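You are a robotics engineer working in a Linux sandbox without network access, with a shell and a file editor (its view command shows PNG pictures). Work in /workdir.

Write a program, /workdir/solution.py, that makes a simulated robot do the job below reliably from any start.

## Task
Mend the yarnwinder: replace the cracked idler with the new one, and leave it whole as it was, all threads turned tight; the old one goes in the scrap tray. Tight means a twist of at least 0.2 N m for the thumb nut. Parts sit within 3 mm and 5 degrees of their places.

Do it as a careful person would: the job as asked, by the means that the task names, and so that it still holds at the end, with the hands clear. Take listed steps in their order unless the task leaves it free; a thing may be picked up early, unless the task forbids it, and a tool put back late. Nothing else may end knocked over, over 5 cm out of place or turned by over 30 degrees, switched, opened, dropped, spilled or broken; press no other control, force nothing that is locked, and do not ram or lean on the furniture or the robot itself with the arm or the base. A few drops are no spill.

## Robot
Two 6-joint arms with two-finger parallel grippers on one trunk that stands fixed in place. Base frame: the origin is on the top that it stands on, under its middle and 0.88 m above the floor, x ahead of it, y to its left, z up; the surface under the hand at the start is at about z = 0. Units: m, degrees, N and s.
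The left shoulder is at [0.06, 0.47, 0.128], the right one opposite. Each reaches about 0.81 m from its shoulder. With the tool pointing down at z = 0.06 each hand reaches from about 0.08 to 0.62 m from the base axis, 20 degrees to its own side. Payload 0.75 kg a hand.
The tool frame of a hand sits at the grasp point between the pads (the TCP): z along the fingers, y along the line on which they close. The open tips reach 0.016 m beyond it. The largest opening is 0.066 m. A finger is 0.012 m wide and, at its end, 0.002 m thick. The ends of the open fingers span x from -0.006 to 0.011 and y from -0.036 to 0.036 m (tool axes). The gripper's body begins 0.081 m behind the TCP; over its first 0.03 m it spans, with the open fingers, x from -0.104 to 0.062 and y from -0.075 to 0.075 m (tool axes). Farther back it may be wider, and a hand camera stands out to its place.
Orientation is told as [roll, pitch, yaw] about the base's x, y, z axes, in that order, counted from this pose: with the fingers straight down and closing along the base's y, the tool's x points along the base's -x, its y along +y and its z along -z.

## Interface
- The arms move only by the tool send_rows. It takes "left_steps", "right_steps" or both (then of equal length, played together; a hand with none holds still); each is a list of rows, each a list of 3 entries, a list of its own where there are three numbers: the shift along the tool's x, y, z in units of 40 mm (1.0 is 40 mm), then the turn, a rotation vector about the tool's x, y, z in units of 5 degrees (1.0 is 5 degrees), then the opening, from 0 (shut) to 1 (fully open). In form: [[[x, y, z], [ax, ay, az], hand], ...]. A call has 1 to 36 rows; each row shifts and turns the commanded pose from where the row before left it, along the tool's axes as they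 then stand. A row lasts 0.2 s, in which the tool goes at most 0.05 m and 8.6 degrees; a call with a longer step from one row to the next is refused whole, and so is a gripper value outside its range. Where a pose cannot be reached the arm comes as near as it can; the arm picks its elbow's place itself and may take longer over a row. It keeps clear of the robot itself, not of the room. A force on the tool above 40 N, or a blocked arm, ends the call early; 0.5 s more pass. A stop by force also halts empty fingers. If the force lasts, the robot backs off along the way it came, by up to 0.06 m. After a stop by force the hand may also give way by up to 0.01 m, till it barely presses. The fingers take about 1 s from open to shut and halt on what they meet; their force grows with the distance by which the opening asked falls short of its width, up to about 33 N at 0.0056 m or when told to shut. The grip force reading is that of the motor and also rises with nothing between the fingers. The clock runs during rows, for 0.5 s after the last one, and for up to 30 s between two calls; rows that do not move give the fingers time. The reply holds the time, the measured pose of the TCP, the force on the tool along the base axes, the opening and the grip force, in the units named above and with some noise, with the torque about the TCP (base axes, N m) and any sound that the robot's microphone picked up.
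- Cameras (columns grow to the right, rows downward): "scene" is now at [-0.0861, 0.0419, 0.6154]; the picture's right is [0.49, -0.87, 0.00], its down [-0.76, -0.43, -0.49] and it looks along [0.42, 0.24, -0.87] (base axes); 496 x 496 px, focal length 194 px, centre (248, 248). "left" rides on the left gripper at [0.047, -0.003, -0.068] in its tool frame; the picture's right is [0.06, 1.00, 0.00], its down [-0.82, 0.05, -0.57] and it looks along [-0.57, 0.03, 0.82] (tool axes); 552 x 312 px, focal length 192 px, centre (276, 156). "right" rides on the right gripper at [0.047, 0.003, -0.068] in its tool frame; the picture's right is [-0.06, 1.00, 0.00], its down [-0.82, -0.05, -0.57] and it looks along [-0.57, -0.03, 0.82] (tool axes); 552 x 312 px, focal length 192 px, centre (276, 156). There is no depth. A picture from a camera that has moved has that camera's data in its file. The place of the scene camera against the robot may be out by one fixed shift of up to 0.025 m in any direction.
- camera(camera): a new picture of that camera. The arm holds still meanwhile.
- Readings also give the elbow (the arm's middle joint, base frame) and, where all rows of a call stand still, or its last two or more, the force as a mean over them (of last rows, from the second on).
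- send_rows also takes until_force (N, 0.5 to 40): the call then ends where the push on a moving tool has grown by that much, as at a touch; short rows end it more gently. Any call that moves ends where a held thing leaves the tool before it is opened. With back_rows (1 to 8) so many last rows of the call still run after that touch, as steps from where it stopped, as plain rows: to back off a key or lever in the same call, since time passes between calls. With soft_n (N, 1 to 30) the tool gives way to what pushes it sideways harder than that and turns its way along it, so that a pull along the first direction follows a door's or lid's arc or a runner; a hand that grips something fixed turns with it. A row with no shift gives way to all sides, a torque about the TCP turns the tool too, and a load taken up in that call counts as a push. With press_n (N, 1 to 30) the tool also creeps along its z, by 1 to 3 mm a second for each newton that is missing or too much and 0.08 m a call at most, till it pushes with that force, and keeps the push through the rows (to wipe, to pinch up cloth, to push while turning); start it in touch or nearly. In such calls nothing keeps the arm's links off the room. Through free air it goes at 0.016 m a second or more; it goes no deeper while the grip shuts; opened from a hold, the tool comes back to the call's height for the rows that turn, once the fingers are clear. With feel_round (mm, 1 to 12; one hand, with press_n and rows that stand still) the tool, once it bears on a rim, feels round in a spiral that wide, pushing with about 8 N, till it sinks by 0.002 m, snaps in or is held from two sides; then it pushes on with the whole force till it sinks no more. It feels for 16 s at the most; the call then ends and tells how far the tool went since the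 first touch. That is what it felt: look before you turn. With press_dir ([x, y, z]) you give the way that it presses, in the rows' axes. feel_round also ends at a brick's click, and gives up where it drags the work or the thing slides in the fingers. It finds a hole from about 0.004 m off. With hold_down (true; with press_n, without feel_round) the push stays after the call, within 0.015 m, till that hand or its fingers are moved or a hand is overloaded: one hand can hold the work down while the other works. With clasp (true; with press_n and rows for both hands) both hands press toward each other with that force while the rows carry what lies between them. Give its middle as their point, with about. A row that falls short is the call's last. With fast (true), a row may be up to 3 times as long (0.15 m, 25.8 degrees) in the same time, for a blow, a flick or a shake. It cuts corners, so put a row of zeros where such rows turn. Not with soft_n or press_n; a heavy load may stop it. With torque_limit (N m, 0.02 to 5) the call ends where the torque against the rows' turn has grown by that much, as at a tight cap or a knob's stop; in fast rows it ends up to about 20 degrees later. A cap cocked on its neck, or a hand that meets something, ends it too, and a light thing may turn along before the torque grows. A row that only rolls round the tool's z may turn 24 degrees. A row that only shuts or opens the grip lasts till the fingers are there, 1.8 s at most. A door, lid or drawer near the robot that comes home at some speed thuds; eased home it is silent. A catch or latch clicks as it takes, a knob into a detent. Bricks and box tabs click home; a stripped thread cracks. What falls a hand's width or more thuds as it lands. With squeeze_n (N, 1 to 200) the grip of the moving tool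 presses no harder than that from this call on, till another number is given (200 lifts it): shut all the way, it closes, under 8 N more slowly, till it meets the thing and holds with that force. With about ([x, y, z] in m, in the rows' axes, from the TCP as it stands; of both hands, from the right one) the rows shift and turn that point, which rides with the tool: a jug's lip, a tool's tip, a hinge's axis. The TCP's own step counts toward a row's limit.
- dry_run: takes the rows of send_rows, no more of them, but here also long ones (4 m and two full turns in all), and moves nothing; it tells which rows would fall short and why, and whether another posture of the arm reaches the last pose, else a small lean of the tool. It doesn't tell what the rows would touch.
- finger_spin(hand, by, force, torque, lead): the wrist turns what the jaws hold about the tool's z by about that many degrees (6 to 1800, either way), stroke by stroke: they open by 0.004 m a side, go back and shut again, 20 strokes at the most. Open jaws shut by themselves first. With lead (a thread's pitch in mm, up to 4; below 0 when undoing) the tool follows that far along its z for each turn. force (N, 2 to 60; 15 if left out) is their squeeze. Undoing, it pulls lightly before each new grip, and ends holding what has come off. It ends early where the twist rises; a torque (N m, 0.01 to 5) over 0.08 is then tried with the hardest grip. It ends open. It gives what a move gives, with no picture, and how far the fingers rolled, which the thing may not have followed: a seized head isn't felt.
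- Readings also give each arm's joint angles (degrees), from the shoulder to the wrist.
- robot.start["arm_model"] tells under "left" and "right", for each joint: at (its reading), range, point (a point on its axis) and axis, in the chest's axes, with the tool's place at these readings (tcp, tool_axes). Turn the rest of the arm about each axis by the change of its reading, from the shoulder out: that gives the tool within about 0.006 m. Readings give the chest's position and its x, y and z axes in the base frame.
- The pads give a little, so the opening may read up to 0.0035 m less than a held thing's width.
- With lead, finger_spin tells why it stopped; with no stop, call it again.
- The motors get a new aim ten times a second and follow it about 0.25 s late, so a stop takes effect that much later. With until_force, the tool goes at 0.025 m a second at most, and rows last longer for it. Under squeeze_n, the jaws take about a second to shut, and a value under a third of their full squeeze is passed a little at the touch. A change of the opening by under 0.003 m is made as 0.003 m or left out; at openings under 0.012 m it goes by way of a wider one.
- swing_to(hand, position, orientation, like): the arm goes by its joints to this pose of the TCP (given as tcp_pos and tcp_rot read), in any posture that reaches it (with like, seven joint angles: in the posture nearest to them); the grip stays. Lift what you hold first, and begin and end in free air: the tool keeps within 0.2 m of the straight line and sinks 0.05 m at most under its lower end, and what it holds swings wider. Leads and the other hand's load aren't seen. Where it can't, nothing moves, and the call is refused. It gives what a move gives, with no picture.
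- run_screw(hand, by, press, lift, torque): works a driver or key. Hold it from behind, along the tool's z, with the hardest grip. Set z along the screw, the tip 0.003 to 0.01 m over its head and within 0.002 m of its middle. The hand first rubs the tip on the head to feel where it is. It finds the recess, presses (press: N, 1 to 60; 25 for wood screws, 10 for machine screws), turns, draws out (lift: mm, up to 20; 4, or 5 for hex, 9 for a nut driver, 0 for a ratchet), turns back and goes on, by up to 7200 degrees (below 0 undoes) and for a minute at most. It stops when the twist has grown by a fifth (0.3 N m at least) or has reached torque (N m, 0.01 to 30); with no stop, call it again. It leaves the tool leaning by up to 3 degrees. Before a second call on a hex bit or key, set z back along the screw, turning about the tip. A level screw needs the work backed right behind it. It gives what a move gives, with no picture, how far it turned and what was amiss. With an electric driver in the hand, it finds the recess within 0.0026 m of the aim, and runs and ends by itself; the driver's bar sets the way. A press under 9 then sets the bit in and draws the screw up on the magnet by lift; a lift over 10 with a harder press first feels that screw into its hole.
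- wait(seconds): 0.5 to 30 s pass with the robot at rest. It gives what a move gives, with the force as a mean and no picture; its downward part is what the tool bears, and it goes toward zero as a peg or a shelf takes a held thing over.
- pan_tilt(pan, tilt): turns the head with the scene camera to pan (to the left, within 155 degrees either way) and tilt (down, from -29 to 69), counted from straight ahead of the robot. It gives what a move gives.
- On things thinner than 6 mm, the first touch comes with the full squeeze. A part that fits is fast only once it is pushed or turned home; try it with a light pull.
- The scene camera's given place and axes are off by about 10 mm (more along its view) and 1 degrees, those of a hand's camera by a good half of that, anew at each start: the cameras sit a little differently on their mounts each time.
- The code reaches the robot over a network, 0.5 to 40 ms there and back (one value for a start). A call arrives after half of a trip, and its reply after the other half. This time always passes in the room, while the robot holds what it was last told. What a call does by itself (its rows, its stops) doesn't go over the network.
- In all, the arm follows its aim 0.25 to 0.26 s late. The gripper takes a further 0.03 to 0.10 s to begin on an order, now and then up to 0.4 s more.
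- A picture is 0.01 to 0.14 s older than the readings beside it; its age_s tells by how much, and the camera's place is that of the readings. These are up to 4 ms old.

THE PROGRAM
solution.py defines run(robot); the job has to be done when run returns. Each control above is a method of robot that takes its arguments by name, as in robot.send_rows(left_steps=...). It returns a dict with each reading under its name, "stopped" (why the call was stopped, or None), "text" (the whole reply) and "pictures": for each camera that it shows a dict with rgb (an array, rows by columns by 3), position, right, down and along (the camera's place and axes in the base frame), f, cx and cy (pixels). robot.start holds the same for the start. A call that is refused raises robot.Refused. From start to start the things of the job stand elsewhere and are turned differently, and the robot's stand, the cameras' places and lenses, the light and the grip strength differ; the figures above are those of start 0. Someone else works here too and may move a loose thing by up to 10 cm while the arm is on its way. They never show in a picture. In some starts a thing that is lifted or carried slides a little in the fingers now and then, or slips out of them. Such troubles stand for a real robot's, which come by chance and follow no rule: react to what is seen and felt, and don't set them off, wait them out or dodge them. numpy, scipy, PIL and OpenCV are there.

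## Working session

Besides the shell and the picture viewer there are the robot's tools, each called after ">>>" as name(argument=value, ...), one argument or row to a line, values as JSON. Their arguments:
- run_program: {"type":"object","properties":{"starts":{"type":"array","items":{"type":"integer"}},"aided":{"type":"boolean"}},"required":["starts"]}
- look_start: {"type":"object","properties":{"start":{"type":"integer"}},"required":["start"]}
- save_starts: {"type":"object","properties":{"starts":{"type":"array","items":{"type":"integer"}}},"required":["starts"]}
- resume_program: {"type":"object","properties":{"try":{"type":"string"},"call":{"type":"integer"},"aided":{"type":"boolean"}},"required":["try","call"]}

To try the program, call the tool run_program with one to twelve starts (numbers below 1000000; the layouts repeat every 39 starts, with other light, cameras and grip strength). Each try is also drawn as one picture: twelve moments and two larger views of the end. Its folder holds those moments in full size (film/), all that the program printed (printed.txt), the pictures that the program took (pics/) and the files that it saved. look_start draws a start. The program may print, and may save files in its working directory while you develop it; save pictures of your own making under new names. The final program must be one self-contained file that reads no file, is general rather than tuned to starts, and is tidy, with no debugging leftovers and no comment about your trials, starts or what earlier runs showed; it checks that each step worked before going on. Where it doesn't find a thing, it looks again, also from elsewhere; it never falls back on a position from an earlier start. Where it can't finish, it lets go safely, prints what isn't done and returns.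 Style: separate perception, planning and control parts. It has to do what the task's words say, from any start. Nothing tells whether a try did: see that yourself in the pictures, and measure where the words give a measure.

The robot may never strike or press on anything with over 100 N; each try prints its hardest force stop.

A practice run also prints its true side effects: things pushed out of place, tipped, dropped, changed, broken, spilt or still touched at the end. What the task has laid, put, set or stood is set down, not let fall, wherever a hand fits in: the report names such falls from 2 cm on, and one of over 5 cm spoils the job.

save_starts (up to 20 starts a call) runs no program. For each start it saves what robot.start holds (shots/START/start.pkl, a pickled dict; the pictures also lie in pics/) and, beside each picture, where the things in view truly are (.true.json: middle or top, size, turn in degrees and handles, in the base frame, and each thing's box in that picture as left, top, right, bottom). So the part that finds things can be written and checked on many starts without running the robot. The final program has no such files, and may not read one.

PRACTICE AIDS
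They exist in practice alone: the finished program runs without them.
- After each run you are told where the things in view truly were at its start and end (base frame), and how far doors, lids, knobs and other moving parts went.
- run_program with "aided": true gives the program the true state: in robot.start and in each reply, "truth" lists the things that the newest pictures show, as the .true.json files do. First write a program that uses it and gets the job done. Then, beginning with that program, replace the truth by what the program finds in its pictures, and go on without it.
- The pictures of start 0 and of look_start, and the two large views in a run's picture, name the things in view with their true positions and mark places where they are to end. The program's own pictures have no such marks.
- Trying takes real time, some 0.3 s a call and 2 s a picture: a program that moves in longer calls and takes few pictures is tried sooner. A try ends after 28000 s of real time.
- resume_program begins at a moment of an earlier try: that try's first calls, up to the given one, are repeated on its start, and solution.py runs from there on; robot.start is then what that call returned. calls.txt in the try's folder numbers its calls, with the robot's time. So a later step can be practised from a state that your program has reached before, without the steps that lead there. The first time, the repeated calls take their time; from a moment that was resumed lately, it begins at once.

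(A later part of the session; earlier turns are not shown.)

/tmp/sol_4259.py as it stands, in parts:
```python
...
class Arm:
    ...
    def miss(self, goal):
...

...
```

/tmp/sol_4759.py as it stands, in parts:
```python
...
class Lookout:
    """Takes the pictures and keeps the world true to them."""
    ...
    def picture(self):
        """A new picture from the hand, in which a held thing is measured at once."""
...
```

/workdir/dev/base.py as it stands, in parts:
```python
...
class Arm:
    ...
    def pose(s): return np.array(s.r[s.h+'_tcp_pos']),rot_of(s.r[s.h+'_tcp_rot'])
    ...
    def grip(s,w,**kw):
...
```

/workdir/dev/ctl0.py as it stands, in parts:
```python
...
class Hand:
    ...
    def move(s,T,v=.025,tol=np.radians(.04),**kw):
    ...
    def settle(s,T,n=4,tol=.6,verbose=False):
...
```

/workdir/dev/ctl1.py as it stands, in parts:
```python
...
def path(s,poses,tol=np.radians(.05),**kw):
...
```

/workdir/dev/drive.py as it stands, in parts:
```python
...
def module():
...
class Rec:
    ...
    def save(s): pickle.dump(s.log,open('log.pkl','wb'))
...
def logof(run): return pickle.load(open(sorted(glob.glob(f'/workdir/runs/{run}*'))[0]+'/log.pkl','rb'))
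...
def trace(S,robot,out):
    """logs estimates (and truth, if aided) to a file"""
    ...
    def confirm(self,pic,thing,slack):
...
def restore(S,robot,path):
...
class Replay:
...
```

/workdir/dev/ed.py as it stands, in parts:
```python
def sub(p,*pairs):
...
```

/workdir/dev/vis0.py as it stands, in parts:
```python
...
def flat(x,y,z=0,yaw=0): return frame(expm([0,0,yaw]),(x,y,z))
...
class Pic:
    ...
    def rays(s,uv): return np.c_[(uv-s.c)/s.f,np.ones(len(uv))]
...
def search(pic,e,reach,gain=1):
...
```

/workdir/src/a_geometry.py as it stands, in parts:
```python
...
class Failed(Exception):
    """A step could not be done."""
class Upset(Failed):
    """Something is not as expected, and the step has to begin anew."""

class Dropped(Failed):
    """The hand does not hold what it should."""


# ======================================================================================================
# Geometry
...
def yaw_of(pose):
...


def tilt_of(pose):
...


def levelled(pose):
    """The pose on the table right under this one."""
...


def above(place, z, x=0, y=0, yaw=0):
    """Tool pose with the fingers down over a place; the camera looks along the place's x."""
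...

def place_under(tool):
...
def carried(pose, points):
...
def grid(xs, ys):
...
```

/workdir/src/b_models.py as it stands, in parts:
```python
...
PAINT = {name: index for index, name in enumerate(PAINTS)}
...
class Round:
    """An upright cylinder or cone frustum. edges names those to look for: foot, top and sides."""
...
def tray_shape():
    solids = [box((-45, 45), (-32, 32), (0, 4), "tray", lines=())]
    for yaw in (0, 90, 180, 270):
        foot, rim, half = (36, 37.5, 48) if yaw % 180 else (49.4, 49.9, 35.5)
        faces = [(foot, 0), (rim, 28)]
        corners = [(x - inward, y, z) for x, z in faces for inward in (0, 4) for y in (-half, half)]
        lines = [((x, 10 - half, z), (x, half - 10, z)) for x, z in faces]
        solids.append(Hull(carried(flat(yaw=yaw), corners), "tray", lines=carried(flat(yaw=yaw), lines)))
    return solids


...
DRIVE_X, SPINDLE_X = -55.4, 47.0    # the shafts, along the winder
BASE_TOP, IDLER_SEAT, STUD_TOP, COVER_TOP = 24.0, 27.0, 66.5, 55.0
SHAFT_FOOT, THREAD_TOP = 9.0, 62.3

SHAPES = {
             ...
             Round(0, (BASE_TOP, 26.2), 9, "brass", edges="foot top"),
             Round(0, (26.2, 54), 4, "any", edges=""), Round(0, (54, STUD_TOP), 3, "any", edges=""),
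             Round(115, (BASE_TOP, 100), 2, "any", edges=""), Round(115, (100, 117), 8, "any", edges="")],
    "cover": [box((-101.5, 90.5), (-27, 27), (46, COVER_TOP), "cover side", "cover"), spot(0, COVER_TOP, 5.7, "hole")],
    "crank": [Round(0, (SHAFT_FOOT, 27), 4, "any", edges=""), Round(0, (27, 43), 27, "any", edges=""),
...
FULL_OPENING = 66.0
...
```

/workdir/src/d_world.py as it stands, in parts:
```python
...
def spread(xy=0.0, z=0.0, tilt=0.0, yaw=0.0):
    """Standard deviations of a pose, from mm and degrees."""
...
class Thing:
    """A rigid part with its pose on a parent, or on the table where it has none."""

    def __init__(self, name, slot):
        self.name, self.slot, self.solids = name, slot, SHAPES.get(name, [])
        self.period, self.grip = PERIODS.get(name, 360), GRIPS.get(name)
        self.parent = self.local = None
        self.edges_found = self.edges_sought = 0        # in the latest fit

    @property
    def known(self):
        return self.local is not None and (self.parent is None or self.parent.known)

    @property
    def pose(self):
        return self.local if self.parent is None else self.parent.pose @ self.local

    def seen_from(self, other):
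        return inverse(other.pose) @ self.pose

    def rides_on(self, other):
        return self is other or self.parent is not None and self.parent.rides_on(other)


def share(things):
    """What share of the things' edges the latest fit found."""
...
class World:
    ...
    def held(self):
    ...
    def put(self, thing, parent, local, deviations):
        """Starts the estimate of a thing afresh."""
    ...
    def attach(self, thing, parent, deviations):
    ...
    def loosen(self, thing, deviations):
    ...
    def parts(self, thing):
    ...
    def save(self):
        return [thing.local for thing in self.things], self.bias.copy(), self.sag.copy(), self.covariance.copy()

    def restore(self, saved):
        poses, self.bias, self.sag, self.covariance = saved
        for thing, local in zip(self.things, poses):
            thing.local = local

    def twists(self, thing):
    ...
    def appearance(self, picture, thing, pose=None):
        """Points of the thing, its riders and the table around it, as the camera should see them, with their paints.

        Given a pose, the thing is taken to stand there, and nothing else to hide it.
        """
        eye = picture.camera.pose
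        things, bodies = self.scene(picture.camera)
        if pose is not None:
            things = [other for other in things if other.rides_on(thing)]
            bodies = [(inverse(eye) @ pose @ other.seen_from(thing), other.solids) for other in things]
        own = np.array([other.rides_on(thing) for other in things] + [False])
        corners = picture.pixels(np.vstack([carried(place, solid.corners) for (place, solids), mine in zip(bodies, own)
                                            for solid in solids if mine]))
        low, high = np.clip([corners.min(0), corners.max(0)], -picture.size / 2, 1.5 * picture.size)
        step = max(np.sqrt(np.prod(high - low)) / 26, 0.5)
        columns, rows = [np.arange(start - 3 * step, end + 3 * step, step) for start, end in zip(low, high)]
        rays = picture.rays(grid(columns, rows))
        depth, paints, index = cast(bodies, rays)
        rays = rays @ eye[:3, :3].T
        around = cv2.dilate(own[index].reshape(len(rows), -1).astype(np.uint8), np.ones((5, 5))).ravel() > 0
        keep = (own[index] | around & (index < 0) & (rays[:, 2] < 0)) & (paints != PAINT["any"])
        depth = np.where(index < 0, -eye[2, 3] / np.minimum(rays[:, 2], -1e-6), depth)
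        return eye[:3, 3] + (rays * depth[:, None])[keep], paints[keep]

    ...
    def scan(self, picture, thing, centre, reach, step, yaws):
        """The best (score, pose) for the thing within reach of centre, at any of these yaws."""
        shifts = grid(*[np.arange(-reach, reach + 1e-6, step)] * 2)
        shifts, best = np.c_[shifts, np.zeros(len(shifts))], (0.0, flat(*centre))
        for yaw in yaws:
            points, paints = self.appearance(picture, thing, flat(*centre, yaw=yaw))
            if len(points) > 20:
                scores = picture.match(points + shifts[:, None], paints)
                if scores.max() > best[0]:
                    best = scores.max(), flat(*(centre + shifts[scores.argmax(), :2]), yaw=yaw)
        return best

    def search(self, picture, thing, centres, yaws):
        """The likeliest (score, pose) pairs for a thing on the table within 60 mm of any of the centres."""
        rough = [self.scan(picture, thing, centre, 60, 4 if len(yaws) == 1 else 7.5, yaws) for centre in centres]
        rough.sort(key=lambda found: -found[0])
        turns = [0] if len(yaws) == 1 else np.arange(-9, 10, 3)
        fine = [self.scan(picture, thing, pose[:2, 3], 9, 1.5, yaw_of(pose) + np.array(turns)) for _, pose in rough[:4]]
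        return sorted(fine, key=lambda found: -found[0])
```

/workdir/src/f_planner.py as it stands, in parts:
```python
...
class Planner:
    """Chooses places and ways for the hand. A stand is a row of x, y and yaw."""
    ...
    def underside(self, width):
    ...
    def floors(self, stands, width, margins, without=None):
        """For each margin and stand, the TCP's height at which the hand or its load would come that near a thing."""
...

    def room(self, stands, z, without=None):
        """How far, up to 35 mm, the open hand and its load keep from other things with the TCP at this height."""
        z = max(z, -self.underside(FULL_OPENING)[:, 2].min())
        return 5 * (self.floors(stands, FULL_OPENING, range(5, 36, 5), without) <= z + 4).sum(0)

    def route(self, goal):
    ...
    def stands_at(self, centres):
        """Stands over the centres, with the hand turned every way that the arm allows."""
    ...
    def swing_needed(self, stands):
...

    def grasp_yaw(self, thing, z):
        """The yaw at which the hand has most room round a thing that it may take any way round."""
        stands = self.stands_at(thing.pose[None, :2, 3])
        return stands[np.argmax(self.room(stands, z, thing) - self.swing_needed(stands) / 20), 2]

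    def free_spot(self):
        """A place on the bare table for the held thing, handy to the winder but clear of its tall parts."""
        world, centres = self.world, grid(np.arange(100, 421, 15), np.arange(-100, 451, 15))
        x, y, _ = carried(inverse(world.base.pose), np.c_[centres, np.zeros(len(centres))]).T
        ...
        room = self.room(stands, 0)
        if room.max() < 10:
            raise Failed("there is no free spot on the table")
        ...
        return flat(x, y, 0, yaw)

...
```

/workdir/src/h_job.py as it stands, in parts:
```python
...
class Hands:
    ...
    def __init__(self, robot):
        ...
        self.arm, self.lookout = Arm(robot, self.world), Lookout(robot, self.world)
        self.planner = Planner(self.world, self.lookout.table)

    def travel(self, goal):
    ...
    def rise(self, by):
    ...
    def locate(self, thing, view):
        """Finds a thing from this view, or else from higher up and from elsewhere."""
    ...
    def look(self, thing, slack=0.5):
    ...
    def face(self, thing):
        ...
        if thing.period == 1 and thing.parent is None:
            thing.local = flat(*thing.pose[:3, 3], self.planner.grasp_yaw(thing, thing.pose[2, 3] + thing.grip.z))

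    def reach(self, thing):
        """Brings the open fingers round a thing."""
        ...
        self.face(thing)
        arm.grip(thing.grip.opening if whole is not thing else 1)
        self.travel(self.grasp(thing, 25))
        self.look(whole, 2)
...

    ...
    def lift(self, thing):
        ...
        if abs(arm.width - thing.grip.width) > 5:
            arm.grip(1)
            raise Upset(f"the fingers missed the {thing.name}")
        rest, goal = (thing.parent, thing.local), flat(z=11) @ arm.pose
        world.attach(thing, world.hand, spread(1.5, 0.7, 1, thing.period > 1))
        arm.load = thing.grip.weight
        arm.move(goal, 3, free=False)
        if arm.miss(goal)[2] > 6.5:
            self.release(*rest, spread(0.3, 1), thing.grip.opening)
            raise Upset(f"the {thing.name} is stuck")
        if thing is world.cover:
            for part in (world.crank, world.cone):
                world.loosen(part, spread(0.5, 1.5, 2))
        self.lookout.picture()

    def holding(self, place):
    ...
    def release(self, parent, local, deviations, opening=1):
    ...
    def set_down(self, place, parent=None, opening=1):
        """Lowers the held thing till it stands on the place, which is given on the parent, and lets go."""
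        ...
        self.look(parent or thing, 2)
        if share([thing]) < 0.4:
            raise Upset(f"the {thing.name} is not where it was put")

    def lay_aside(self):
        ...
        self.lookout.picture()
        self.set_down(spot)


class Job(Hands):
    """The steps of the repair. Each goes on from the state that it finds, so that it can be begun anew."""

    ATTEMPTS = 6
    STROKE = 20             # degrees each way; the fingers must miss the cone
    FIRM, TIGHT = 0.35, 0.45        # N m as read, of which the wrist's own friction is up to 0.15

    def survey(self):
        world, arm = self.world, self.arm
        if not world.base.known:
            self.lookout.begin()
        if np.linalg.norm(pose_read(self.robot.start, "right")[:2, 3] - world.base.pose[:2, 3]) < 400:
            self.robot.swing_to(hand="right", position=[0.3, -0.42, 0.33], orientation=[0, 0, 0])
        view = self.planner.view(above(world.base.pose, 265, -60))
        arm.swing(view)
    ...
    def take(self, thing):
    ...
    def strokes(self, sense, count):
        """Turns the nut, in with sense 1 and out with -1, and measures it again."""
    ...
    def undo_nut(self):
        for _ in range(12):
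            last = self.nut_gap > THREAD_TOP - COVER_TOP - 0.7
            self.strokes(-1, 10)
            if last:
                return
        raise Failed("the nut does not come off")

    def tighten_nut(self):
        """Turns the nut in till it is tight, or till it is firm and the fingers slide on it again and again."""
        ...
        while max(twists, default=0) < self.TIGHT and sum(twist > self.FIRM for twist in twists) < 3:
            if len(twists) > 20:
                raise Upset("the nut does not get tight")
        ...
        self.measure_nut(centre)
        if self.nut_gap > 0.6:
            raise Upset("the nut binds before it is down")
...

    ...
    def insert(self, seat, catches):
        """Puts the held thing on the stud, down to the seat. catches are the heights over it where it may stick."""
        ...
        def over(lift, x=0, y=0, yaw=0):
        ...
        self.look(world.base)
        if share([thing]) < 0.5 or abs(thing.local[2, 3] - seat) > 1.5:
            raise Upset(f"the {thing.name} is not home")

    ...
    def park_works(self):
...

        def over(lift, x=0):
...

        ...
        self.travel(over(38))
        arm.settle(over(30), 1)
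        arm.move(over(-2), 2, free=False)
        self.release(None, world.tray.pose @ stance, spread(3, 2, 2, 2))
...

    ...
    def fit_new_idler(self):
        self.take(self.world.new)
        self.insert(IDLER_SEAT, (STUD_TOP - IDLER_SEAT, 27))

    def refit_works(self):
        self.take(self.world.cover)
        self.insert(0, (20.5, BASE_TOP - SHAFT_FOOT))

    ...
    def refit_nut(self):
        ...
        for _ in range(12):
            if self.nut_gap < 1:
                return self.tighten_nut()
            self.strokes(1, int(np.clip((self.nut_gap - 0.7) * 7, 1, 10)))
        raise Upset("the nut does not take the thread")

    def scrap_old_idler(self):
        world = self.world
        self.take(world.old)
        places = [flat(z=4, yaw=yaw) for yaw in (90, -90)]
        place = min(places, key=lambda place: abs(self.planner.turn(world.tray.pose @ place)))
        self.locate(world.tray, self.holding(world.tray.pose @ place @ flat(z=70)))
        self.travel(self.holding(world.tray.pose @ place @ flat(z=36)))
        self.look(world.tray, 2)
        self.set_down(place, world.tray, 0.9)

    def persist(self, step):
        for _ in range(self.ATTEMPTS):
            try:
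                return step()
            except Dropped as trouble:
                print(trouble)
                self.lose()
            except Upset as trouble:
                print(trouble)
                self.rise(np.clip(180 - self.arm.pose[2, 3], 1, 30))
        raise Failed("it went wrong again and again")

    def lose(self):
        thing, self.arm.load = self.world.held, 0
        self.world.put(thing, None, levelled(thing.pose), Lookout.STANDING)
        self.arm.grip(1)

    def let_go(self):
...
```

```bash
cd /workdir; awk '/STEP refit_works/,/STEP set_crank/' runs/033_start6/trace.txt | cut -c1-190 | head -70; for k in 0 2 3 4 6 7 8 10 11 12 13 15; do echo -n "$k: "; grep -A14 "STEP remove_nut" runs/033_start$k/trace.txt >/dev/null; grep -B1 " load " runs/033_start$k/trace.txt | grep "push miss" | sed -E 's/.*miss \[ *([-0-9.]+) +([-0-9.]+) +([-0-9.]+) *\] held z ([-0-9.]+)/\3@\4/' | tr '\n' ' '; echo; done
```

```text
[193] STEP refit_works clock None real 1300
[193]   route to [348.7 345.8 159.7 -65.8   0.9] z 59 126 170 170 170 170 rows 11 21
[196]   look cover OK cov88/89 cra30/30 con33/49 han161/165 ag [0.77] d [0.4 0.9 0.9 0. ] tcp [-11.5  -1.8 161.4  -0.1   0.4] crank 0.1
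[197]   route to [349.6 346.2  84.9 -65.8   1.1] z 148 85 rows 7
[199]   look cover OK cov118/120 cra38/38 con33/44 han163/165 ag [0.74] d [ 0.3 -0.1 -0.  -0. ] tcp [-12.2  -0.4  88.1   0.1   0.2] crank 0.2
[200]   settle [ 0.3 -0.3 -0.8  0.1 -0.  -0.1] droop [ 0.  -0.9 -0.2  0.  -0.3  0. ]
[202]   look cover OK cov122/136 cra31/34 con14/28 han159/164 ag [0.77] d [ 0.3 -0.4 -0.3  0. ] tcp [-12.9  -0.6  61.4   0.2   0. ] crank 0.2
[203]   settle [-0.6  0.3 -0.  -0.  -0.1  0.1] droop [ 0.  -0.9 -0.2  0.  -0.3  0. ]
[206]   push miss [-2.8  2.2 -3.9] held z 13.4
[207]   load cover cov112/132 cra27/28 con15/35 [ 10.8  -0.3 -61.8  -0.2   0.3] w 53.3
[207]   route to [278.8 162.2 122.9 -42.2   0.3] z 86 97 75 99 rows 2 15 4
[211]   load cover cov106/125 cra26/28 con15/36 [ 10.7  -0.4 -61.8  -0.2   0.4] w 53.3
[211]   look base OK bas66/83 new92/92 han159/164 ag [0.66] d [ 1.5 -0.2  0.5  0.3] tcp [-10.4 101.2 124.   -0.    0.4]
[211]   route to [211.1  87.2 112.3 -42.    0.4] z 112 130 rows 11
[215]   load cover cov103/134 cra27/28 con24/36 [ 10.7  -0.5 -61.8  -0.2   0.6] w 53.3
[215]   look base OK bas68/79 new0/0 han159/164 ag [0.63] d [-0.9 -0.4  0.5 -0.1] tcp [-10.4   0.1  87.8 -34.2   0.5]
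[217]   load cover cov123/134 cra27/28 con18/36 [ 10.7  -0.5 -61.8  -0.3   0.6] w 53.3
[217]   look base OK bas87/96 new0/0 han159/164 ag [0.76] d [-0.   0.9  0.2 -0.1] tcp [-10.7  -0.4  86.9  35.2   0.5]
[218]   settle [ 0.  -0.1 -1.2  0.2  0.3 -0.4] droop [-0.  -0.5 -0.1 -0.  -0.3 -0. ]
[219]   push miss [ 0.  -0.1 -1.1] held z 15.6
[220]   push miss [-0.4 -1.  -4.1] held z 13.2
[221]   push miss [-1.4 -1.7 -3.4] held z 12.5
[222]   push miss [-1.3 -1.9 -9.5] held z 7.6
[225]   look base NO bas114/143 cov33/130 cra23/23 con4/34 new0/0 han154/162 ag [] d [0. 0. 0. 0.] tcp [-9.8 -2.  69.   0.1  0.9] crank 0.4
[225] PRINT the base is not where it was
[226]   push miss [0.3 0.2 3.8] held z 
[226]   route to [209.8  89.1 161.5 -42.7   0. ] z 106 rows 6
[228]   look base OK bas102/115 cov52/91 cra15/19 con15/47 new0/0 han159/165 ag [0.83] d [ 0.1 -0.5  0.   0.3] tcp [-12.    0.7 156.2  -0.5   0.6] crank 0.4
[229]   route to [208.9  88.1  89.8 -42.1   0.2] z 146 rows 6
[231]   look base OK bas120/146 cov50/123 cra31/38 con8/41 new0/0 han158/163 ag [0.75] d [ 0.1  0.7 -0.4 -0.1] tcp [-14.8  -0.7  87.    0.5   0.7] crank 0.3
[233]   settle [-0.  -0.8  1.3  0.2  0.2 -0. ] droop [-0.  -0.8 -0.3 -0.  -0.2 -0. ]
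[235]   look base NO bas115/150 cov33/137 cra26/29 con1/33 new0/0 han147/160 ag [] d [0. 0. 0. 0.] tcp [-13.1  -0.4  63.7   0.6   0.2] crank 0.3
[235] PRINT the base is not where it was
[236]   push miss [-1.9 -0.6  1.2] held z 
[236]   route to [208.5  88.5 165.9 -42.    0.3] z 103 166 rows 7
[238]   look base OK bas99/111 cov53/87 cra14/17 con17/46 new0/0 han158/165 ag [0.82] d [-0.9 -0.5  0.1 -0.2] tcp [-11.5  -0.7 164.5   0.8   0.3] crank 0.3
[239]   route to [207.8  89.   91.  -42.1   0.4] z 155 91 rows 7
[241]   look base OK bas119/150 cov53/121 cra30/38 con8/43 new0/0 han158/164 ag [0.77] d [0.2 0.2 0.2 0.1] tcp [-15.1  -1.1  89.9   0.7   0.2] crank 0.3
[244]   settle [ 0.5 -0.7 -0.6  0.3 -0.1 -0. ] droop [-0.  -0.8 -0.5 -0.  -0.2 -0. ]
[246]   look base NO bas110/131 cov35/131 cra35/39 con3/33 new0/0 han147/154 ag [] d [0. 0. 0. 0.] tcp [-12.2  -2.3  65.3   0.6   0.4] crank 0.3
[246] PRINT the base is not where it was
[247]   push miss [-0.5 -0.6 -1. ] held z 
[247]   route to [207.2  89.7 166.1 -42.    0.5] z 108 rows 6
[249]   look base OK bas101/111 cov57/87 cra21/26 con16/46 new0/0 han159/165 ag [0.84] d [-0.3 -0.2 -0.2 -0.2] tcp [-14.3  -2.6 167.    0.5   0.5] crank 0.3
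[250]   route to [207.4  89.5  91.2 -42.2   0.6] z 157 91 rows 7
[252]   look base OK bas116/148 cov63/121 cra20/25 con5/44 new0/0 han156/164 ag [0.78] d [0.6 0.2 0.  0.1] tcp [-14.   -0.7  90.8   0.3   0.3] crank 0.3
[253]   settle [ 0.5  0.1 -0.4  0.1  0.3  0.2] droop [-0.  -0.9 -0.4 -0.  -0.2  0. ]
[255]   look base OK bas111/138 cov44/134 cra25/28 con3/32 new0/0 han156/162 ag [0.73] d [0.3 0.1 0.2 0.1] tcp [-12.7  -1.7  66.4   0.5   0.4] crank 0.3
[257]   settle [-0.1 -0.5  0.3  0.2  0.2  0.1] droop [-0.  -1.1 -0.2 -0.1 -0.3  0.1]
[260]   push miss [-2.4 -0.5 -4. ] held z 20.3
[261]   load cover cov107/126 cra24/25 con14/30 [ 15.2   0.4 -58.6  -0.8   3.6] w 53.3
[261]   route to [143.4  14.7 121.1 -41.8   3.6] z 93 150 81 121 rows 6 9 4
[265]   load cover cov115/137 cra25/25 con18/31 [ 15.5   0.4 -58.4  -0.8   3.8] w 53.3
[265]   look base OK bas57/64 new71/72 han156/162 ag [0.71] d [ 0.4  0.4 -0.5 -0.3] tcp [  -9.8 -101.1  121.9    1.3    3.2]
[265]   route to [210.4  88.2 109.8 -42.1   3.9] z 116 130 120 rows 2 8 4
[271]   load cover cov104/137 cra24/26 con17/31 [ 15.5   0.3 -58.4  -0.8   3.9] w 53.3
[271]   look base OK bas71/87 new0/0 han156/162 ag [0.6] d [-0.2 -0.5  0.3  0.2] tcp [-11.3   0.6  87.2 -34.2   3.9]
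[273]   load cover cov126/134 cra24/25 con17/31 [ 15.6   0.3 -58.3  -0.8   3.9] w 53.3
[273]   look base OK bas87/97 new0/0 han156/162 ag [0.74] d [ 0.   0.4  0.  -0.1] tcp [-11.6   0.5  85.7  35.2   4. ]
[279]   settle [-0.9  0.9 -0.1  0.  -0.   0. ] droop [ 0.  -0.6 -0.2 -0.1 -0.2  0.2]
[280]   push miss [ 0.2 -0.3 -1.4] held z 16.0
[281]   push miss [-0.4 -0.5 -1. ] held z 10.0
[282]   push miss [-0.2 -0.2 -3.2] held z 1.3
[285]   look base OK bas141/152 cov127/131 cra13/25 con8/31 new0/0 han151/157 ag [0.79] d [ 0.   0.1 -0.2  0.1] tcp [-12.    0.2  60.    0.8   3.5] crank 0.3
[285] STEP set_crank clock None real 1896
0: -0.9@74.5 -0.4@11.3 0.1@37.9 -3.3@14.2 -3.5@12.9 1.6@9.4 
2: 5.5@68.2 
3: -1.6@76.1 -1.3@12.3 0.5@37.5 -2.1@13.0 -3.2@13.0 2.@9.0 -1.9@12.9 
4: -1.6@75.6 -2.2@13.0 -0.5@38.5 -2.5@13.5 -3.7@13.4 2.@9.0 0.5@10.5 -2.6@13.6 
6: 0.2@73.4 -0.4@11.3 0.4@37.6 -3.1@14.1 -3.9@13.4 -4.@20.3 -0.7@11.7 -3.2@14.2 
7: 0.@73.8 -1.3@12.2 0.1@37.9 -2.3@13.3 -4.3@14.7 -0.6@16.6 -0.5@11.5 -2.@13.0 
8: -0.7@75.0 -0.1@11.0 -0.@38.0 -2.@13.1 -4.3@14.9 -0.2@11.2 -1.5@12.5 
10: 1.3@72.4 -1.@12.0 0.7@37.3 -2.5@13.5 -4.1@15.3 -0.@11.1 3.7@7.3 
11: 0.9@73.1 
12: 0.1@74.0 0.2@10.6 1.4@36.6 -2.2@13.2 -3.3@13.6 1.2@9.8 2.6@8.4 
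13: -1.9@75.7 -0.4@11.4 2.@36.0 -0.9@11.9 -3.7@15.3 -4.1@20.7 4.8@6.2 
15: -0.1@74.4 -0.7@11.6 1.8@36.2 -3.4@14.4 -3.6@13.2 2.9@8.1 -1.2@12.2 
```

```bash
cd /workdir; python3 - <<'E'
import re,glob
for f in sorted(glob.glob('runs/03[0-3]_*/trace.txt')):
    out=[];
    for l in open(f):
        if 'STEP' in l: out.append('\n   '+l.split()[2][:10])
        m=re.search(r'load (\w+).*\[(.*)\] w',l)
        if m:
            v=[float(x) for x in m[2].split()];out.append(f'({v[0]:.0f},{v[2]:.0f},t{v[4]:.0f})')
    s=' '.join(out)
    s='|'.join(x.strip() for x in s.split('\n') if '(' in x)
    print(f.split('/')[1],s)
E
for k in 7 13; do awk '/STEP refit_works/,/STEP set_crank/' runs/033_start$k/trace.txt | grep -E "push|PRINT" | tr '\n' '|'; echo; done
```

```text
030_start0 remove_nut (-1,-21,t0)
031_start0 remove_nut (1,-22,t0) (1,-22,t0)|park_works (13,-61,t0) (13,-61,t0) (13,-61,t0)|remove_old (-1,-19,t1) (-1,-19,t1)|fit_new_id (7,-25,t5) (7,-25,t5) (7,-25,t5) (7,-25,t6)|refit_work (14,-61,t0) (14,-61,t0) (14,-61,t0) (14,-61,t0) (14,-61,t0) (14,-61,t0) (14,-61,t0) (14,-61,t0) (14,-61,t0) (14,-61,t0) (14,-61,t0) (14,-61,t0) (14,-61,t0) (14,-61,t0) (14,-61,t0) (14,-61,t0) (14,-61,t0) (14,-61,t0) (14,-61,t0)
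031_start1 remove_nut (-0,-22,t0) (-0,-22,t0)|park_works (14,-61,t0) (14,-61,t0) (14,-61,t0)|remove_old (4,-22,t7)
031_start14 remove_nut (-1,-21,t0) (-1,-21,t0)|park_works (14,-62,t0) (14,-62,t0) (14,-62,t0)|remove_old (-0,-19,t2) (-0,-19,t2)|fit_new_id (4,-25,t7) (4,-25,t7) (4,-25,t7) (4,-25,t7)|refit_work (14,-62,t1) (14,-62,t1) (14,-62,t1) (14,-62,t1) (14,-62,t1) (14,-62,t1) (14,-62,t1) (14,-62,t1) (14,-62,t1) (14,-62,t1) (14,-62,t1) (14,-62,t1) (14,-62,t1) (14,-62,t1) (14,-62,t1) (14,-62,t1) (14,-62,t1) (14,-62,t1) (14,-62,t1) (14,-62,t1) (14,-62,t1)
031_start18 remove_nut (0,-21,t0) (0,-21,t0)|park_works (14,-62,t0) (14,-62,t0) (14,-62,t0)|remove_old (3,-24,t7)
031_start2 
031_start22 remove_nut (-0,-21,t0) (-0,-21,t0)|park_works (15,-62,t0) (15,-62,t0) (15,-62,t0)|remove_old (3,-24,t7)
031_start27 remove_nut (-0,-21,t0) (-0,-21,t0)|park_works (13,-62,t0) (13,-62,t0) (13,-62,t0)|remove_old (1,-24,t7)
031_start31 remove_nut (-1,-21,t1) (-0,-21,t1)|park_works (13,-61,t0) (13,-61,t0) (13,-61,t0)|remove_old (-1,-20,t1) (-1,-19,t1)|fit_new_id (5,-26,t4) (5,-26,t5) (5,-26,t5) (4,-26,t6)|refit_work (16,-62,t1) (16,-62,t1) (16,-62,t1) (16,-62,t1)|refit_nut (-0,-21,t0) (-0,-21,t0) (-0,-21,t0) (-0,-21,t0)|scrap_old_ (4,-25,t6) (4,-25,t6) (4,-25,t6)
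031_start33 remove_nut (1,-21,t0) (1,-21,t0)|park_works (14,-60,t0) (14,-60,t0) (14,-60,t0)|remove_old (3,-24,t7)
031_start36 remove_nut (1,-21,t0) (1,-22,t0)|park_works (13,-63,t0) (13,-63,t0) (13,-63,t0)|remove_old (5,-24,t7)
031_start5 remove_nut (0,-22,t0) (0,-22,t0)|park_works (15,-60,t1) (15,-60,t1) (15,-60,t1)|remove_old (5,-25,t7)
031_start9 remove_nut (0,-21,t0) (1,-21,t0)|park_works (14,-63,t0) (14,-63,t0) (14,-63,t0)|remove_old (3,-24,t7)
033_start0 remove_nut (-0,-23,t0) (-0,-23,t0)|park_works (13,-60,t0) (13,-60,t0) (13,-60,t0)|remove_old (-2,-18,t0) (-2,-18,t1)|fit_new_id (0,-19,t1) (0,-19,t1) (0,-19,t1) (0,-19,t1)|refit_work (12,-60,t0) (12,-60,t0) (12,-60,t0) (12,-60,t0)|refit_nut (1,-21,t0) (1,-21,t0) (1,-21,t0) (1,-21,t0)
033_start10 remove_nut (0,-21,t0) (0,-21,t0)|park_works (13,-60,t0) (13,-61,t0) (13,-61,t0)|remove_old (-2,-20,t2) (-2,-20,t2)|fit_new_id (-1,-20,t2) (-1,-20,t2) (-1,-20,t2) (-1,-20,t2)|refit_work (12,-63,t0) (12,-63,t0) (12,-63,t0) (12,-63,t0)|refit_nut (0,-20,t0) (0,-20,t0) (0,-20,t0) (0,-20,t0)|scrap_old_ (-2,-20,t1) (-2,-20,t1) (-2,-20,t2)
033_start11 remove_nut (-0,-22,t0)
033_start12 remove_nut (0,-21,t0) (1,-21,t0)|park_works (12,-61,t0) (12,-61,t0) (12,-61,t0)|remove_old (-1,-19,t0) (-1,-19,t0)|fit_new_id (-1,-17,t1) (-1,-17,t1) (-1,-17,t1) (-1,-17,t1)|refit_work (13,-60,t0) (13,-60,t0) (13,-60,t0) (13,-60,t0)|refit_nut (-0,-21,t0) (-0,-21,t0) (-0,-21,t0) (-0,-21,t0)|scrap_old_ (-1,-17,t1) (-1,-17,t1) (-1,-17,t1)
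033_start13 remove_nut (1,-21,t0) (1,-21,t0)|park_works (12,-62,t0) (12,-62,t0) (12,-62,t0)|remove_old (0,-19,t2) (0,-19,t2)|fit_new_id (-4,-20,t1) (-4,-20,t1) (-4,-20,t2) (-4,-20,t2)|refit_work (11,-63,t0) (11,-63,t0) (11,-63,t0) (11,-63,t0) (14,-61,t1) (15,-60,t3) (16,-59,t4) (16,-59,t4)|refit_nut (-1,-20,t1) (-1,-20,t1) (-1,-20,t1) (-1,-20,t1)
033_start15 remove_nut (0,-21,t0) (0,-22,t0)|park_works (12,-63,t0) (12,-63,t0) (12,-63,t0)|remove_old (-2,-18,t2) (-2,-18,t2)|fit_new_id (-1,-18,t1) (-1,-18,t1) (-1,-18,t1) (-1,-18,t1)|refit_work (14,-62,t1) (14,-62,t1) (14,-62,t1) (14,-62,t1)|refit_nut (0,-21,t0) (1,-21,t0) (0,-21,t0) (0,-21,t0)|scrap_old_ (-1,-21,t1) (-1,-21,t1) (-1,-21,t1)
033_start2 remove_nut (-0,-24,t0)
033_start3 remove_nut (-1,-22,t1) (-1,-22,t1)|park_works (12,-60,t0) (12,-60,t0) (12,-60,t0)|remove_old (-2,-19,t1) (-2,-19,t2)|fit_new_id (-3,-18,t1) (-3,-18,t1) (-3,-18,t1) (-3,-18,t1)|refit_work (12,-60,t0) (12,-61,t0) (12,-61,t0) (12,-61,t0)|refit_nut (1,-22,t0) (1,-22,t0) (1,-22,t0) (1,-22,t1)|scrap_old_ (-0,-20,t2) (0,-20,t2) (0,-20,t2)
033_start4 remove_nut (0,-21,t0) (1,-21,t0)|park_works (13,-61,t0) (14,-61,t1) (13,-61,t1)|remove_old (-1,-23,t1) (-1,-23,t2)|fit_new_id (-1,-19,t1) (-1,-18,t1) (-1,-18,t1) (-1,-18,t1)|refit_work (13,-62,t0) (13,-62,t0) (13,-62,t0) (13,-62,t0)|refit_nut (1,-29,t2) (0,-20,t0) (0,-20,t0) (0,-20,t1) (0,-20,t1)|scrap_old_ (-2,-18,t1) (-2,-18,t1) (-2,-18,t1)
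033_start6 remove_nut (0,-21,t0) (0,-21,t0)|park_works (12,-63,t0) (12,-63,t0) (12,-63,t0)|remove_old (-2,-19,t1) (-1,-19,t1)|fit_new_id (-2,-19,t1) (-2,-19,t1) (-2,-20,t1) (-2,-19,t1)|refit_work (11,-62,t0) (11,-62,t0) (11,-62,t1) (11,-62,t1) (15,-59,t4) (16,-58,t4) (16,-58,t4) (16,-58,t4)|refit_nut (-0,-21,t0) (-0,-21,t0) (0,-22,t0) (0,-22,t0)|scrap_old_ (-2,-19,t1) (-2,-19,t1) (-2,-19,t1)
033_start7 remove_nut (1,-20,t0) (1,-21,t0)|park_works (12,-60,t0) (12,-60,t0) (12,-60,t0)|remove_old (-2,-20,t1) (-2,-20,t1)|fit_new_id (-2,-18,t0) (-2,-18,t1) (-2,-18,t1) (-2,-18,t2)|refit_work (12,-61,t0) (12,-61,t0) (12,-61,t0) (12,-61,t0) (13,-59,t0) (15,-57,t4) (15,-57,t4) (16,-57,t4)|refit_nut (0,-21,t0) (0,-21,t0) (1,-21,t0) (1,-21,t0)|scrap_old_ (-2,-19,t0) (-2,-19,t0) (-2,-19,t1)
033_start8 remove_nut (-0,-22,t0) (-0,-22,t0)|park_works (12,-62,t0) (12,-62,t0) (12,-62,t0)|remove_old (-2,-19,t1) (-2,-19,t2)|fit_new_id (-1,-19,t1) (-1,-19,t2) (-1,-19,t2) (-1,-19,t2)|refit_work (12,-62,t0) (12,-62,t0) (12,-62,t0) (12,-62,t0)|refit_nut (0,-22,t0) (0,-22,t0) (0,-22,t0) (0,-22,t0)|scrap_old_ (-1,-20,t1) (-1,-20,t1) (-1,-20,t1)
[178]   push miss [-1.8  2.2 -4.3] held z 14.7|[197]   push miss [-0.5  1.1 -1.6] held z 16.2|[198]   push miss [-0.9  1.  -3.8] held z 12.9|[199]   push miss [-0.9  1.4 -3.5] held z 12.6|[200]   push miss [-1.   1.1 -2.5] held z 11.6|[201]   push miss [-0.5  1.6 -9.1] held z 7.3|[204] PRINT the cover is not home|[205]   push miss [ 0.4 -0.9  4. ] held z |[218]   push miss [-1.4  1.4 -0.6] held z 16.6|[235]   push miss [-0.  0. -1.] held z 15.5|[236]   push miss [ 0.1  0.3 -0.8] held z 9.8|[237]   push miss [ 1.   0.3 -9. ] held z 7.1|
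[199]   push miss [-5.1  1.  -3.7] held z 15.3|[217]   push miss [-0.9  0.5 -1.6] held z 16.1|[218]   push miss [-0.8  0.9 -2. ] held z 11.0|[219]   push miss [-0.7  1.5 -9.4] held z 7.5|[222] PRINT the cover is not home|[223]   push miss [ 0.9 -1.   2.4] held z |[238]   push miss [-2.4  1.  -4.1] held z 20.7|[255]   push miss [ 0.7 -0.2 -0.9] held z 15.4|[256]   push miss [ 0.6 -0.3 -3.9] held z 12.9|[257]   push miss [ 0.1 -1.5  1.1] held z 7.8|[258]   push miss [-0.6 -0.8 -2.1] held z 0.0|
```

```bash
cd /workdir; cat t5.py; cat t7.py; cat dev/ed.py; cat > t17.py <<'E'
import sys; sys.path.insert(0,'dev')
from drive import *
S=module();L=logof(sys.argv[1]);R=Replay(L)
import glob
ck=glob.glob(f'runs/{sys.argv[1]}/ck_remove_nut_*')[0];R.k=int(ck.split('_')[-1][:-4]);j=restore(S,R,ck)
j.reach(j.world.nut);j.undo_nut();w=j.world
j.arm.grip(0);w.attach(w.nut,w.hand,S.spread(1.5,.7,1));j.arm.load=.5;j.arm.move(S.flat(z=11)@j.arm.pose,3,free=False)
pic=j.lookout.picture();print(R.k,w.nut.seen_from(w.base)[:3,3],S.tilt_of(w.nut.seen_from(w.base)))
sv=w.save();print(j.lookout.confirm(pic,w.base,.5),S.share(w.parts(w.base)),w.nut.seen_from(w.base)[:3,3]);w.restore(sv)
w.loosen(w.base,S.spread(3,4,3));print(j.lookout.confirm(pic,w.base,.5),S.share(w.parts(w.base)),w.nut.seen_from(w.base)[:3,3],w.base.pose[2,3],S.tilt_of(w.base.pose))
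E
OMP_NUM_THREADS=1 python3 t17.py 033_start2; OMP_NUM_THREADS=1 python3 t17.py 033_start11
```

```text
import sys; sys.path.insert(0,'dev')
from drive import *
import os;os.makedirs('/tmp/rp',exist_ok=True)
S=module();log=logof(sys.argv[1]);os.chdir('/tmp/rp');r=Rec(Replay(log));trace(S,r,'/tmp/rp/trace.txt')
if len(sys.argv)>2: S.KEEP=[]
try: S.run(r)
except Replay.End as e: print(e)
finally:
    if S.KEEP: pickle.dump(S.KEEP,open('/tmp/rp/keep.pkl','wb'))
import sys; sys.path.insert(0,'dev')
from fake import *
for k in map(int,sys.argv[1:]):
    os.makedirs(f'/tmp/fk{k}',exist_ok=True);os.chdir(f'/tmp/fk{k}')
    S=module();f=Fake(S,k);r=Rec(f);trace(S,r,'trace.txt');t0=time.time();S.run(r);print(k,f.result(),len(r.log),sum(n=='camera' for n,_,_ in r.log),round(time.time()-t0))
def sub(p,*pairs):
    p='/workdir/'+p;s=open(p).read()
    for a,b in pairs:
        assert s.count(a)==1,(p,s.count(a),a);s=s.replace(a,b)
    open(p,'w').write(s)
82 [-1.16 -2.55 68.04] 1.1264121301738856
False 0.23618090452261306 [-1.16 -2.55 68.04]
True 0.8020833333333334 [-0.44  0.22 62.67] 5.39144421507032 2.503860165326104
97 [ 0.35  0.01 72.82] 0.405230544206097
True 0.7473684210526316 [ 0.67 -0.12 72.56]
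True 0.7486910994764397 [ 0.75 -0.1  72.25] 0.5596135839990443 0.1802138580175416
```

```bash
cd /workdir; python3 - <<'E'
import sys; sys.path.insert(0,'dev')
from ed import sub
sub('src/a_geometry.py',('''class Dropped(Failed):
    """The hand does not hold what it should."""


''',''))
sub('src/b_models.py',('''SHAFT_FOOT, THREAD_TOP = 9.0, 62.3
''','''SHAFT_FOOT, THREAD_TOP, STUD_SHOULDER, TRAY_FLOOR = 9.0, 62.3, 54.0, 4.0
SEATS = {"nut": THREAD_TOP, "old idler": IDLER_SEAT, "new idler": IDLER_SEAT}       # where they rest loose on the stud
'''),
('Round(0, (26.2, 54), 4, "any", edges=""), Round(0, (54, STUD_TOP), 3, "any", edges=""),','Round(0, (26.2, STUD_SHOULDER), 4, "any", edges=""), Round(0, (STUD_SHOULDER, STUD_TOP), 3, "any", edges=""),'),
('(0, 4), "tray", lines=())','(0, TRAY_FLOOR), "tray", lines=())'))
sub('src/d_world.py',('''        return [thing.local for thing in self.things], self.bias.copy(), self.sag.copy(), self.covariance.copy()
''','''        places = [(thing.parent, thing.local) for thing in self.things]
        return places, self.bias.copy(), self.sag.copy(), self.covariance.copy()
'''),('''        poses, self.bias, self.sag, self.covariance = saved
        for thing, local in zip(self.things, poses):
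            thing.local = local
''','''        places, self.bias, self.sag, self.covariance = saved
        for thing, place in zip(self.things, places):
            thing.parent, thing.local = place
'''),
('''        keep = (own[index] | around & (index < 0) & (rays[:, 2] < 0)) & (paints != PAINT["any"])
''','''        around &= (index < 0) & (rays[:, 2] < 0) & (pose is None or pose[2, 3] == 0)
        keep = (own[index] | around) & (paints != PAINT["any"])
'''),
('''    def search(self, picture, thing, centres, yaws):
        """The likeliest (score, pose) pairs for a thing on the table within 60 mm of any of the centres."""
        rough = [self.scan(picture, thing, centre, 60, 4 if len(yaws) == 1 else 7.5, yaws) for centre in centres]
        rough.sort(key=lambda found: -found[0])
        turns = [0] if len(yaws) == 1 else np.arange(-9, 10, 3)
        fine = [self.scan(picture, thing, pose[:2, 3], 9, 1.5, yaw_of(pose) + np.array(turns)) for _, pose in rough[:4]]
        return sorted(fine, key=lambda found: -found[0])
''','''    def search(self, picture, thing, centres, yaws, z=0):
        """The likeliest poses for a thing that stands at height z, within 60 mm of any of the centres."""
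        rough = [self.scan(picture, thing, (x, y, z), 60, 4 if len(yaws) == 1 else 7.5, yaws) for x, y in centres]
        rough.sort(key=lambda found: -found[0])
        turns = [0] if len(yaws) == 1 else np.arange(-9, 10, 3)
        fine = [self.scan(picture, thing, pose[:3, 3], 9, 1.5, yaw_of(pose) + np.array(turns)) for _, pose in rough[:4]]
        return [pose for _, pose in sorted(fine, key=lambda found: -found[0])]
'''),('flat(*(centre + shifts[scores.argmax(), :2]), yaw=yaw)','flat(*(centre + shifts[scores.argmax()]), yaw=yaw)'))
sub('src/e_lookout.py',('np.arange(0, thing.period, 15))[0][1]','np.arange(0, thing.period, 15))[0]'),('np.array([-4, 4]))[0][1]','np.array([-4, 4]))[0]'),
('''    STANDING = spread(8, 0.1, 0.05, 5)      # of a thing just found on the table
''','''    STANDING, LEANING = spread(8, 0.1, 0.05, 5), spread(8, 8, 15, 5)        # of a thing just found
'''),
('''        """Looks for a thing where it was, then near there, then, if so told, all over the table."""
        world, picture = self.world, self.picture()
        if self.confirm(picture, thing, 5):
            return True
        near, turns = thing.pose[:2, 3] + grid((-55, 55), (-55, 55)), np.arange(0, thing.period, 15)
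        searches = [(near, yaw_of(thing.pose) + turns[:3] - 15), (near, turns)] + [(self.TILES, turns)] * anywhere
        for centres, yaws in searches:
            for _, pose in world.search(picture, thing, centres, yaws)[:2]:
                saved = world.save()
                world.put(thing, None, pose, self.STANDING)
                if self.confirm(picture, thing, 0):
                    return True
                world.restore(saved)
        return False
''','''        """Looks for a thing where it was, and then at each other likely place."""
        world, picture = self.world, self.picture()
        if self.confirm(picture, thing, 5):
            return True
        for guess in self.guesses(picture, thing, anywhere):
            saved = world.save()
            world.put(thing, *guess)
            if self.confirm(picture, thing, 0):
                return True
            world.restore(saved)
        return False

    def guesses(self, picture, thing, anywhere):
        """Where a thing may have got to: nearby, on the stud, on or against other things, or, if so told, anywhere."""
        world, yaws = self.world, np.arange(0, thing.period, 15)
        near = thing.pose[:2, 3] + grid((-55, 55), (-55, 55))
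        if len(yaws) > 1:
            yield None, world.search(picture, thing, near, yaw_of(thing.pose) + np.array([-15, 0, 15]))[0], self.STANDING
        poses = world.search(picture, thing, np.vstack([near] + [self.TILES] * anywhere), yaws)[:2]
        yield from ((None, pose, self.STANDING) for pose in poses)
        if thing.name in SEATS:
            if not any(SEATS.get(other.name) == SEATS[thing.name] and other.parent is world.base for other in world.things):
                yield world.base, flat(z=SEATS[thing.name]), spread(0.3, 3, 0.3)
            for floor, z, xs in ((world.cover, COVER_TOP, (-50, 40)), (world.base, BASE_TOP, (-50, 70)),
                                 (world.tray, TRAY_FLOOR, (0,))):
                centres = carried(floor.pose, [(x, 0, z) for x in xs])
                poses += world.search(picture, thing, centres[:, :2], yaws, centres[0, 2])[:1]
                if self.table.height(world, poses[-1], thing) > centres[0, 2] - 3:
                    yield None, poses[-1], self.STANDING
            yield from ((None, pose, self.LEANING) for pose in poses)
'''),
('''    def block(self, place''','''    def height(self, world, place, without):
        """The top of the known things at a place."""
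        return self.known(world, without).ravel()[np.linalg.norm(self.cells - place[:2, 3], axis=1) < self.STEP].max(initial=0)

    def block(self, place'''))
sub('src/g_arm.py',('''        if self.world.held and self.width < self.world.held.grip.width - 10:
            raise Dropped(f"the {self.world.held.name} slipped out of the fingers")
''','''        if self.bereft:
            raise Upset(f"the {self.world.held.name} slipped out of the fingers")
'''),('''    def read(self, reply):''','''    @property
    def bereft(self):
        return self.world.held is not None and self.width < self.world.held.grip.width - 10

    def read(self, reply):'''))
E
grep -n "Dropped" src/*
```

```text
src/h_job.py:324:            except Dropped as trouble:
```

```bash
cd /workdir; python3 - <<'E'
import sys; sys.path.insert(0,'dev')
from ed import sub
sub('src/h_job.py',
('''        self.planner = Planner(self.world, self.lookout.table)
''','''        self.planner, self.astray = Planner(self.world, self.lookout.table), None
'''),
('''            thing.local = flat(*thing.pose[:3, 3], self.planner.grasp_yaw(thing, thing.pose[2, 3] + thing.grip.z))
''','''            thing.local = thing.local @ flat(yaw=self.planner.grasp_yaw(thing) - yaw_of(thing.local))
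'''),
('''        arm.grip(thing.grip.opening if whole is not thing else 1)
''','''        arm.grip(thing.grip.opening)
'''),
('''            arm.grip(1)
            raise Upset(f"the fingers missed the {thing.name}")
        rest, goal = (thing.parent, thing.local), flat(z=11) @ arm.pose
        world.attach(thing, world.hand, spread(1.5, 0.7, 1, thing.period > 1))
        arm.load = thing.grip.weight
        arm.move(goal, 3, free=False)
        if arm.miss(goal)[2] > 6.5:
            self.release(*rest, spread(0.3, 1), thing.grip.opening)
            raise Upset(f"the {thing.name} is stuck")
        if thing is world.cover:
            for part in (world.crank, world.cone):
                world.loosen(part, spread(0.5, 1.5, 2))
        self.lookout.picture()
''','''            arm.grip(thing.grip.opening)
            self.astray = thing
            raise Upset(f"the fingers missed the {thing.name}")
        parent, local, start = thing.parent, thing.local, arm.pose
        world.attach(thing, world.hand, spread(1.5, 0.7, 1, thing.period > 1))
        arm.load = thing.grip.weight
        arm.move(flat(z=11) @ start, 3, free=False)
        if thing is world.cover:
            for part in (world.crank, world.cone):
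                world.loosen(part, spread(0.5, 1.5, 2))
        picture = self.lookout.picture()
        slid = thing.local[2, 3] - thing.grip.z
        if slid > 6 or parent is world.base and not self.lookout.confirm(picture, world.base, 0.5):
            arm.move(flat(z=max(slid, 0)) @ start, 3, free=False)
            self.release(parent, local, spread(0.3 if parent else 5, 1), thing.grip.opening)
            raise Upset(f"the {thing.name} did not come away")
'''),
('''        if share([thing]) < 0.4:
            raise''','''        if share([thing]) < 0.4:
            self.astray = thing
            raise'''),
('''        self.set_down(spot)

''','''        self.set_down(spot)

    def recover(self):
        """After an upset: draws the hand back, and seeks a thing that has got away."""
        arm, world = self.arm, self.world
        if arm.bereft:
            self.astray, arm.load = world.held, 0
            world.attach(world.held, world.base, spread())
            arm.grip(1)
        self.rise(np.clip(180 - arm.pose[2, 3], 1, 30))
        if self.astray:
            thing = self.astray
            world.put(thing, None, levelled(thing.pose), spread(8, 8, 5, 5) if thing is world.cover else Lookout.STANDING)
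            self.locate(thing, above(place_under(arm.pose), 160, -25))
            self.astray = None

'''),
('''            last = self.nut_gap > THREAD_TOP - COVER_TOP - 0.7
            self.strokes(-1, 10)
            if last:
                return
''','''            last = self.nut_gap > THREAD_TOP - COVER_TOP - 0.8
            self.strokes(-1, 20 if last else 10)
            if last:
                return
'''),
('if len(twists) > 20:','if len(twists) > 24:'),('if self.nut_gap > 0.6:','if self.nut_gap > 1.6:'),
('''            if self.nut_gap < 1:
                return self.tighten_nut()
            self.strokes(1, int(np.clip((self.nut_gap - 0.7) * 7, 1, 10)))''','''            if self.nut_gap < 1.3:
                return self.tighten_nut()
            self.strokes(1, int(np.clip((self.nut_gap - 0.9) * 7, 1, 10)))'''),
('''        if share([thing]) < 0.5 or abs(thing.local[2, 3] - seat) > 1.5:
''','''        if share([thing]) < 0.5:
            self.astray = thing
        if self.astray or abs(thing.local[2, 3] - seat) > 1.5:
'''),
('(STUD_TOP - IDLER_SEAT, 27))','(STUD_TOP - IDLER_SEAT, STUD_SHOULDER - IDLER_SEAT))'),
('self.insert(0, (20.5, BASE_TOP - SHAFT_FOOT))','self.insert(0, (STUD_TOP - COVER_FOOT, BASE_TOP - SHAFT_FOOT, STUD_SHOULDER - COVER_FOOT))'),
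('''        arm.settle(over(30), 1)
''','''        self.look(world.tray, 2)
        arm.settle(over(30), 1)
'''),
('''        self.take(world.old)
        places = [flat(z=4, yaw=yaw) for yaw in (90, -90)]
''','''        if (np.abs(world.old.seen_from(world.tray)[:3, 3]) < (22, 9, TRAY_FLOOR + 3)).all():
            return
        self.take(world.old)
        places = [flat(z=TRAY_FLOOR, yaw=yaw) for yaw in (90, -90)]
'''),
('''        for _ in range(self.ATTEMPTS):
            try:
                return step()
            except Dropped as trouble:
                print(trouble)
                self.lose()
            except Upset as trouble:
                print(trouble)
                self.rise(np.clip(180 - self.arm.pose[2, 3], 1, 30))
        raise Failed("it went wrong again and again")

    def lose(self):
        thing, self.arm.load = self.world.held, 0
        self.world.put(thing, None, levelled(thing.pose), Lookout.STANDING)
        self.arm.grip(1)
''','''        for attempt in range(self.ATTEMPTS):
            try:
                if attempt:
                    self.recover()
                return step()
            except Upset as trouble:
                print(f"Beginning anew, because {trouble}.")
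        raise Failed("it went wrong again and again")
'''))
sub('src/b_models.py',('BASE_TOP, IDLER_SEAT, STUD_TOP, COVER_TOP = 24.0, 27.0, 66.5, 55.0','BASE_TOP, IDLER_SEAT, STUD_TOP, COVER_FOOT, COVER_TOP = 24.0, 27.0, 66.5, 46.0, 55.0'),('(46, COVER_TOP)','(COVER_FOOT, COVER_TOP)'))
sub('src/f_planner.py',('''    def room(self, stands, z, without=None):
        """How far, up to 35 mm, the open hand and its load keep from other things with the TCP at this height."""
        z = max(z, -self.underside(FULL_OPENING)[:, 2].min())
        return 5 * (self.floors(stands, FULL_OPENING, range(5, 36, 5), without) <= z + 4).sum(0)
''','''    def room(self, stands, z, without=None, width=FULL_OPENING):
        """How far, up to 40 mm, the open hand and its load keep from other things with the TCP at this height."""
        z = max(z, -self.underside(width)[:, 2].min())
        return 5 * (self.floors(stands, width, range(0, 36, 5), without) <= z + 4).sum(0)
'''),('''    def grasp_yaw(self, thing, z):
        """The yaw at which the hand has most room round a thing that it may take any way round."""
        stands = self.stands_at(thing.pose[None, :2, 3])
        return stands[np.argmax(self.room(stands, z, thing) - self.swing_needed(stands) / 20), 2]
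''','''    def grasp_yaw(self, thing):
        """The yaw at which the hand has most room round a round thing, with both fingers at one height."""
        stands = self.stands_at(thing.pose[None, :2, 3])
        room = self.room(stands, thing.pose[2, 3] + thing.grip.z, thing, thing.grip.opening * FULL_OPENING)
        slant = np.abs([flat(yaw=yaw)[:3, 1] @ thing.pose[:3, 2] for yaw in stands[:, 2]])
        return stands[np.argmax(room + 20 * (room > 0) - 60 * slant - self.swing_needed(stands) / 20), 2]
'''),('if room.max() < 10:','if room.max() < 15:'))
E
sed -n '/def let_go/,/def lower_here/p' src/h_job.py
```

```text
    def let_go(self):
        """Sets down what the hand holds, in its proper way if that works, and draws the hand clear."""
        for way in (self.park_works if self.world.laden else self.lay_aside, self.lower_here):
            if self.world.held:
                with contextlib.suppress(Failed, self.robot.Refused):
                    way()
        with contextlib.suppress(Failed, self.robot.Refused):
            self.rise(max(220 - self.arm.pose[2, 3], 1))

    def lower_here(self):
```

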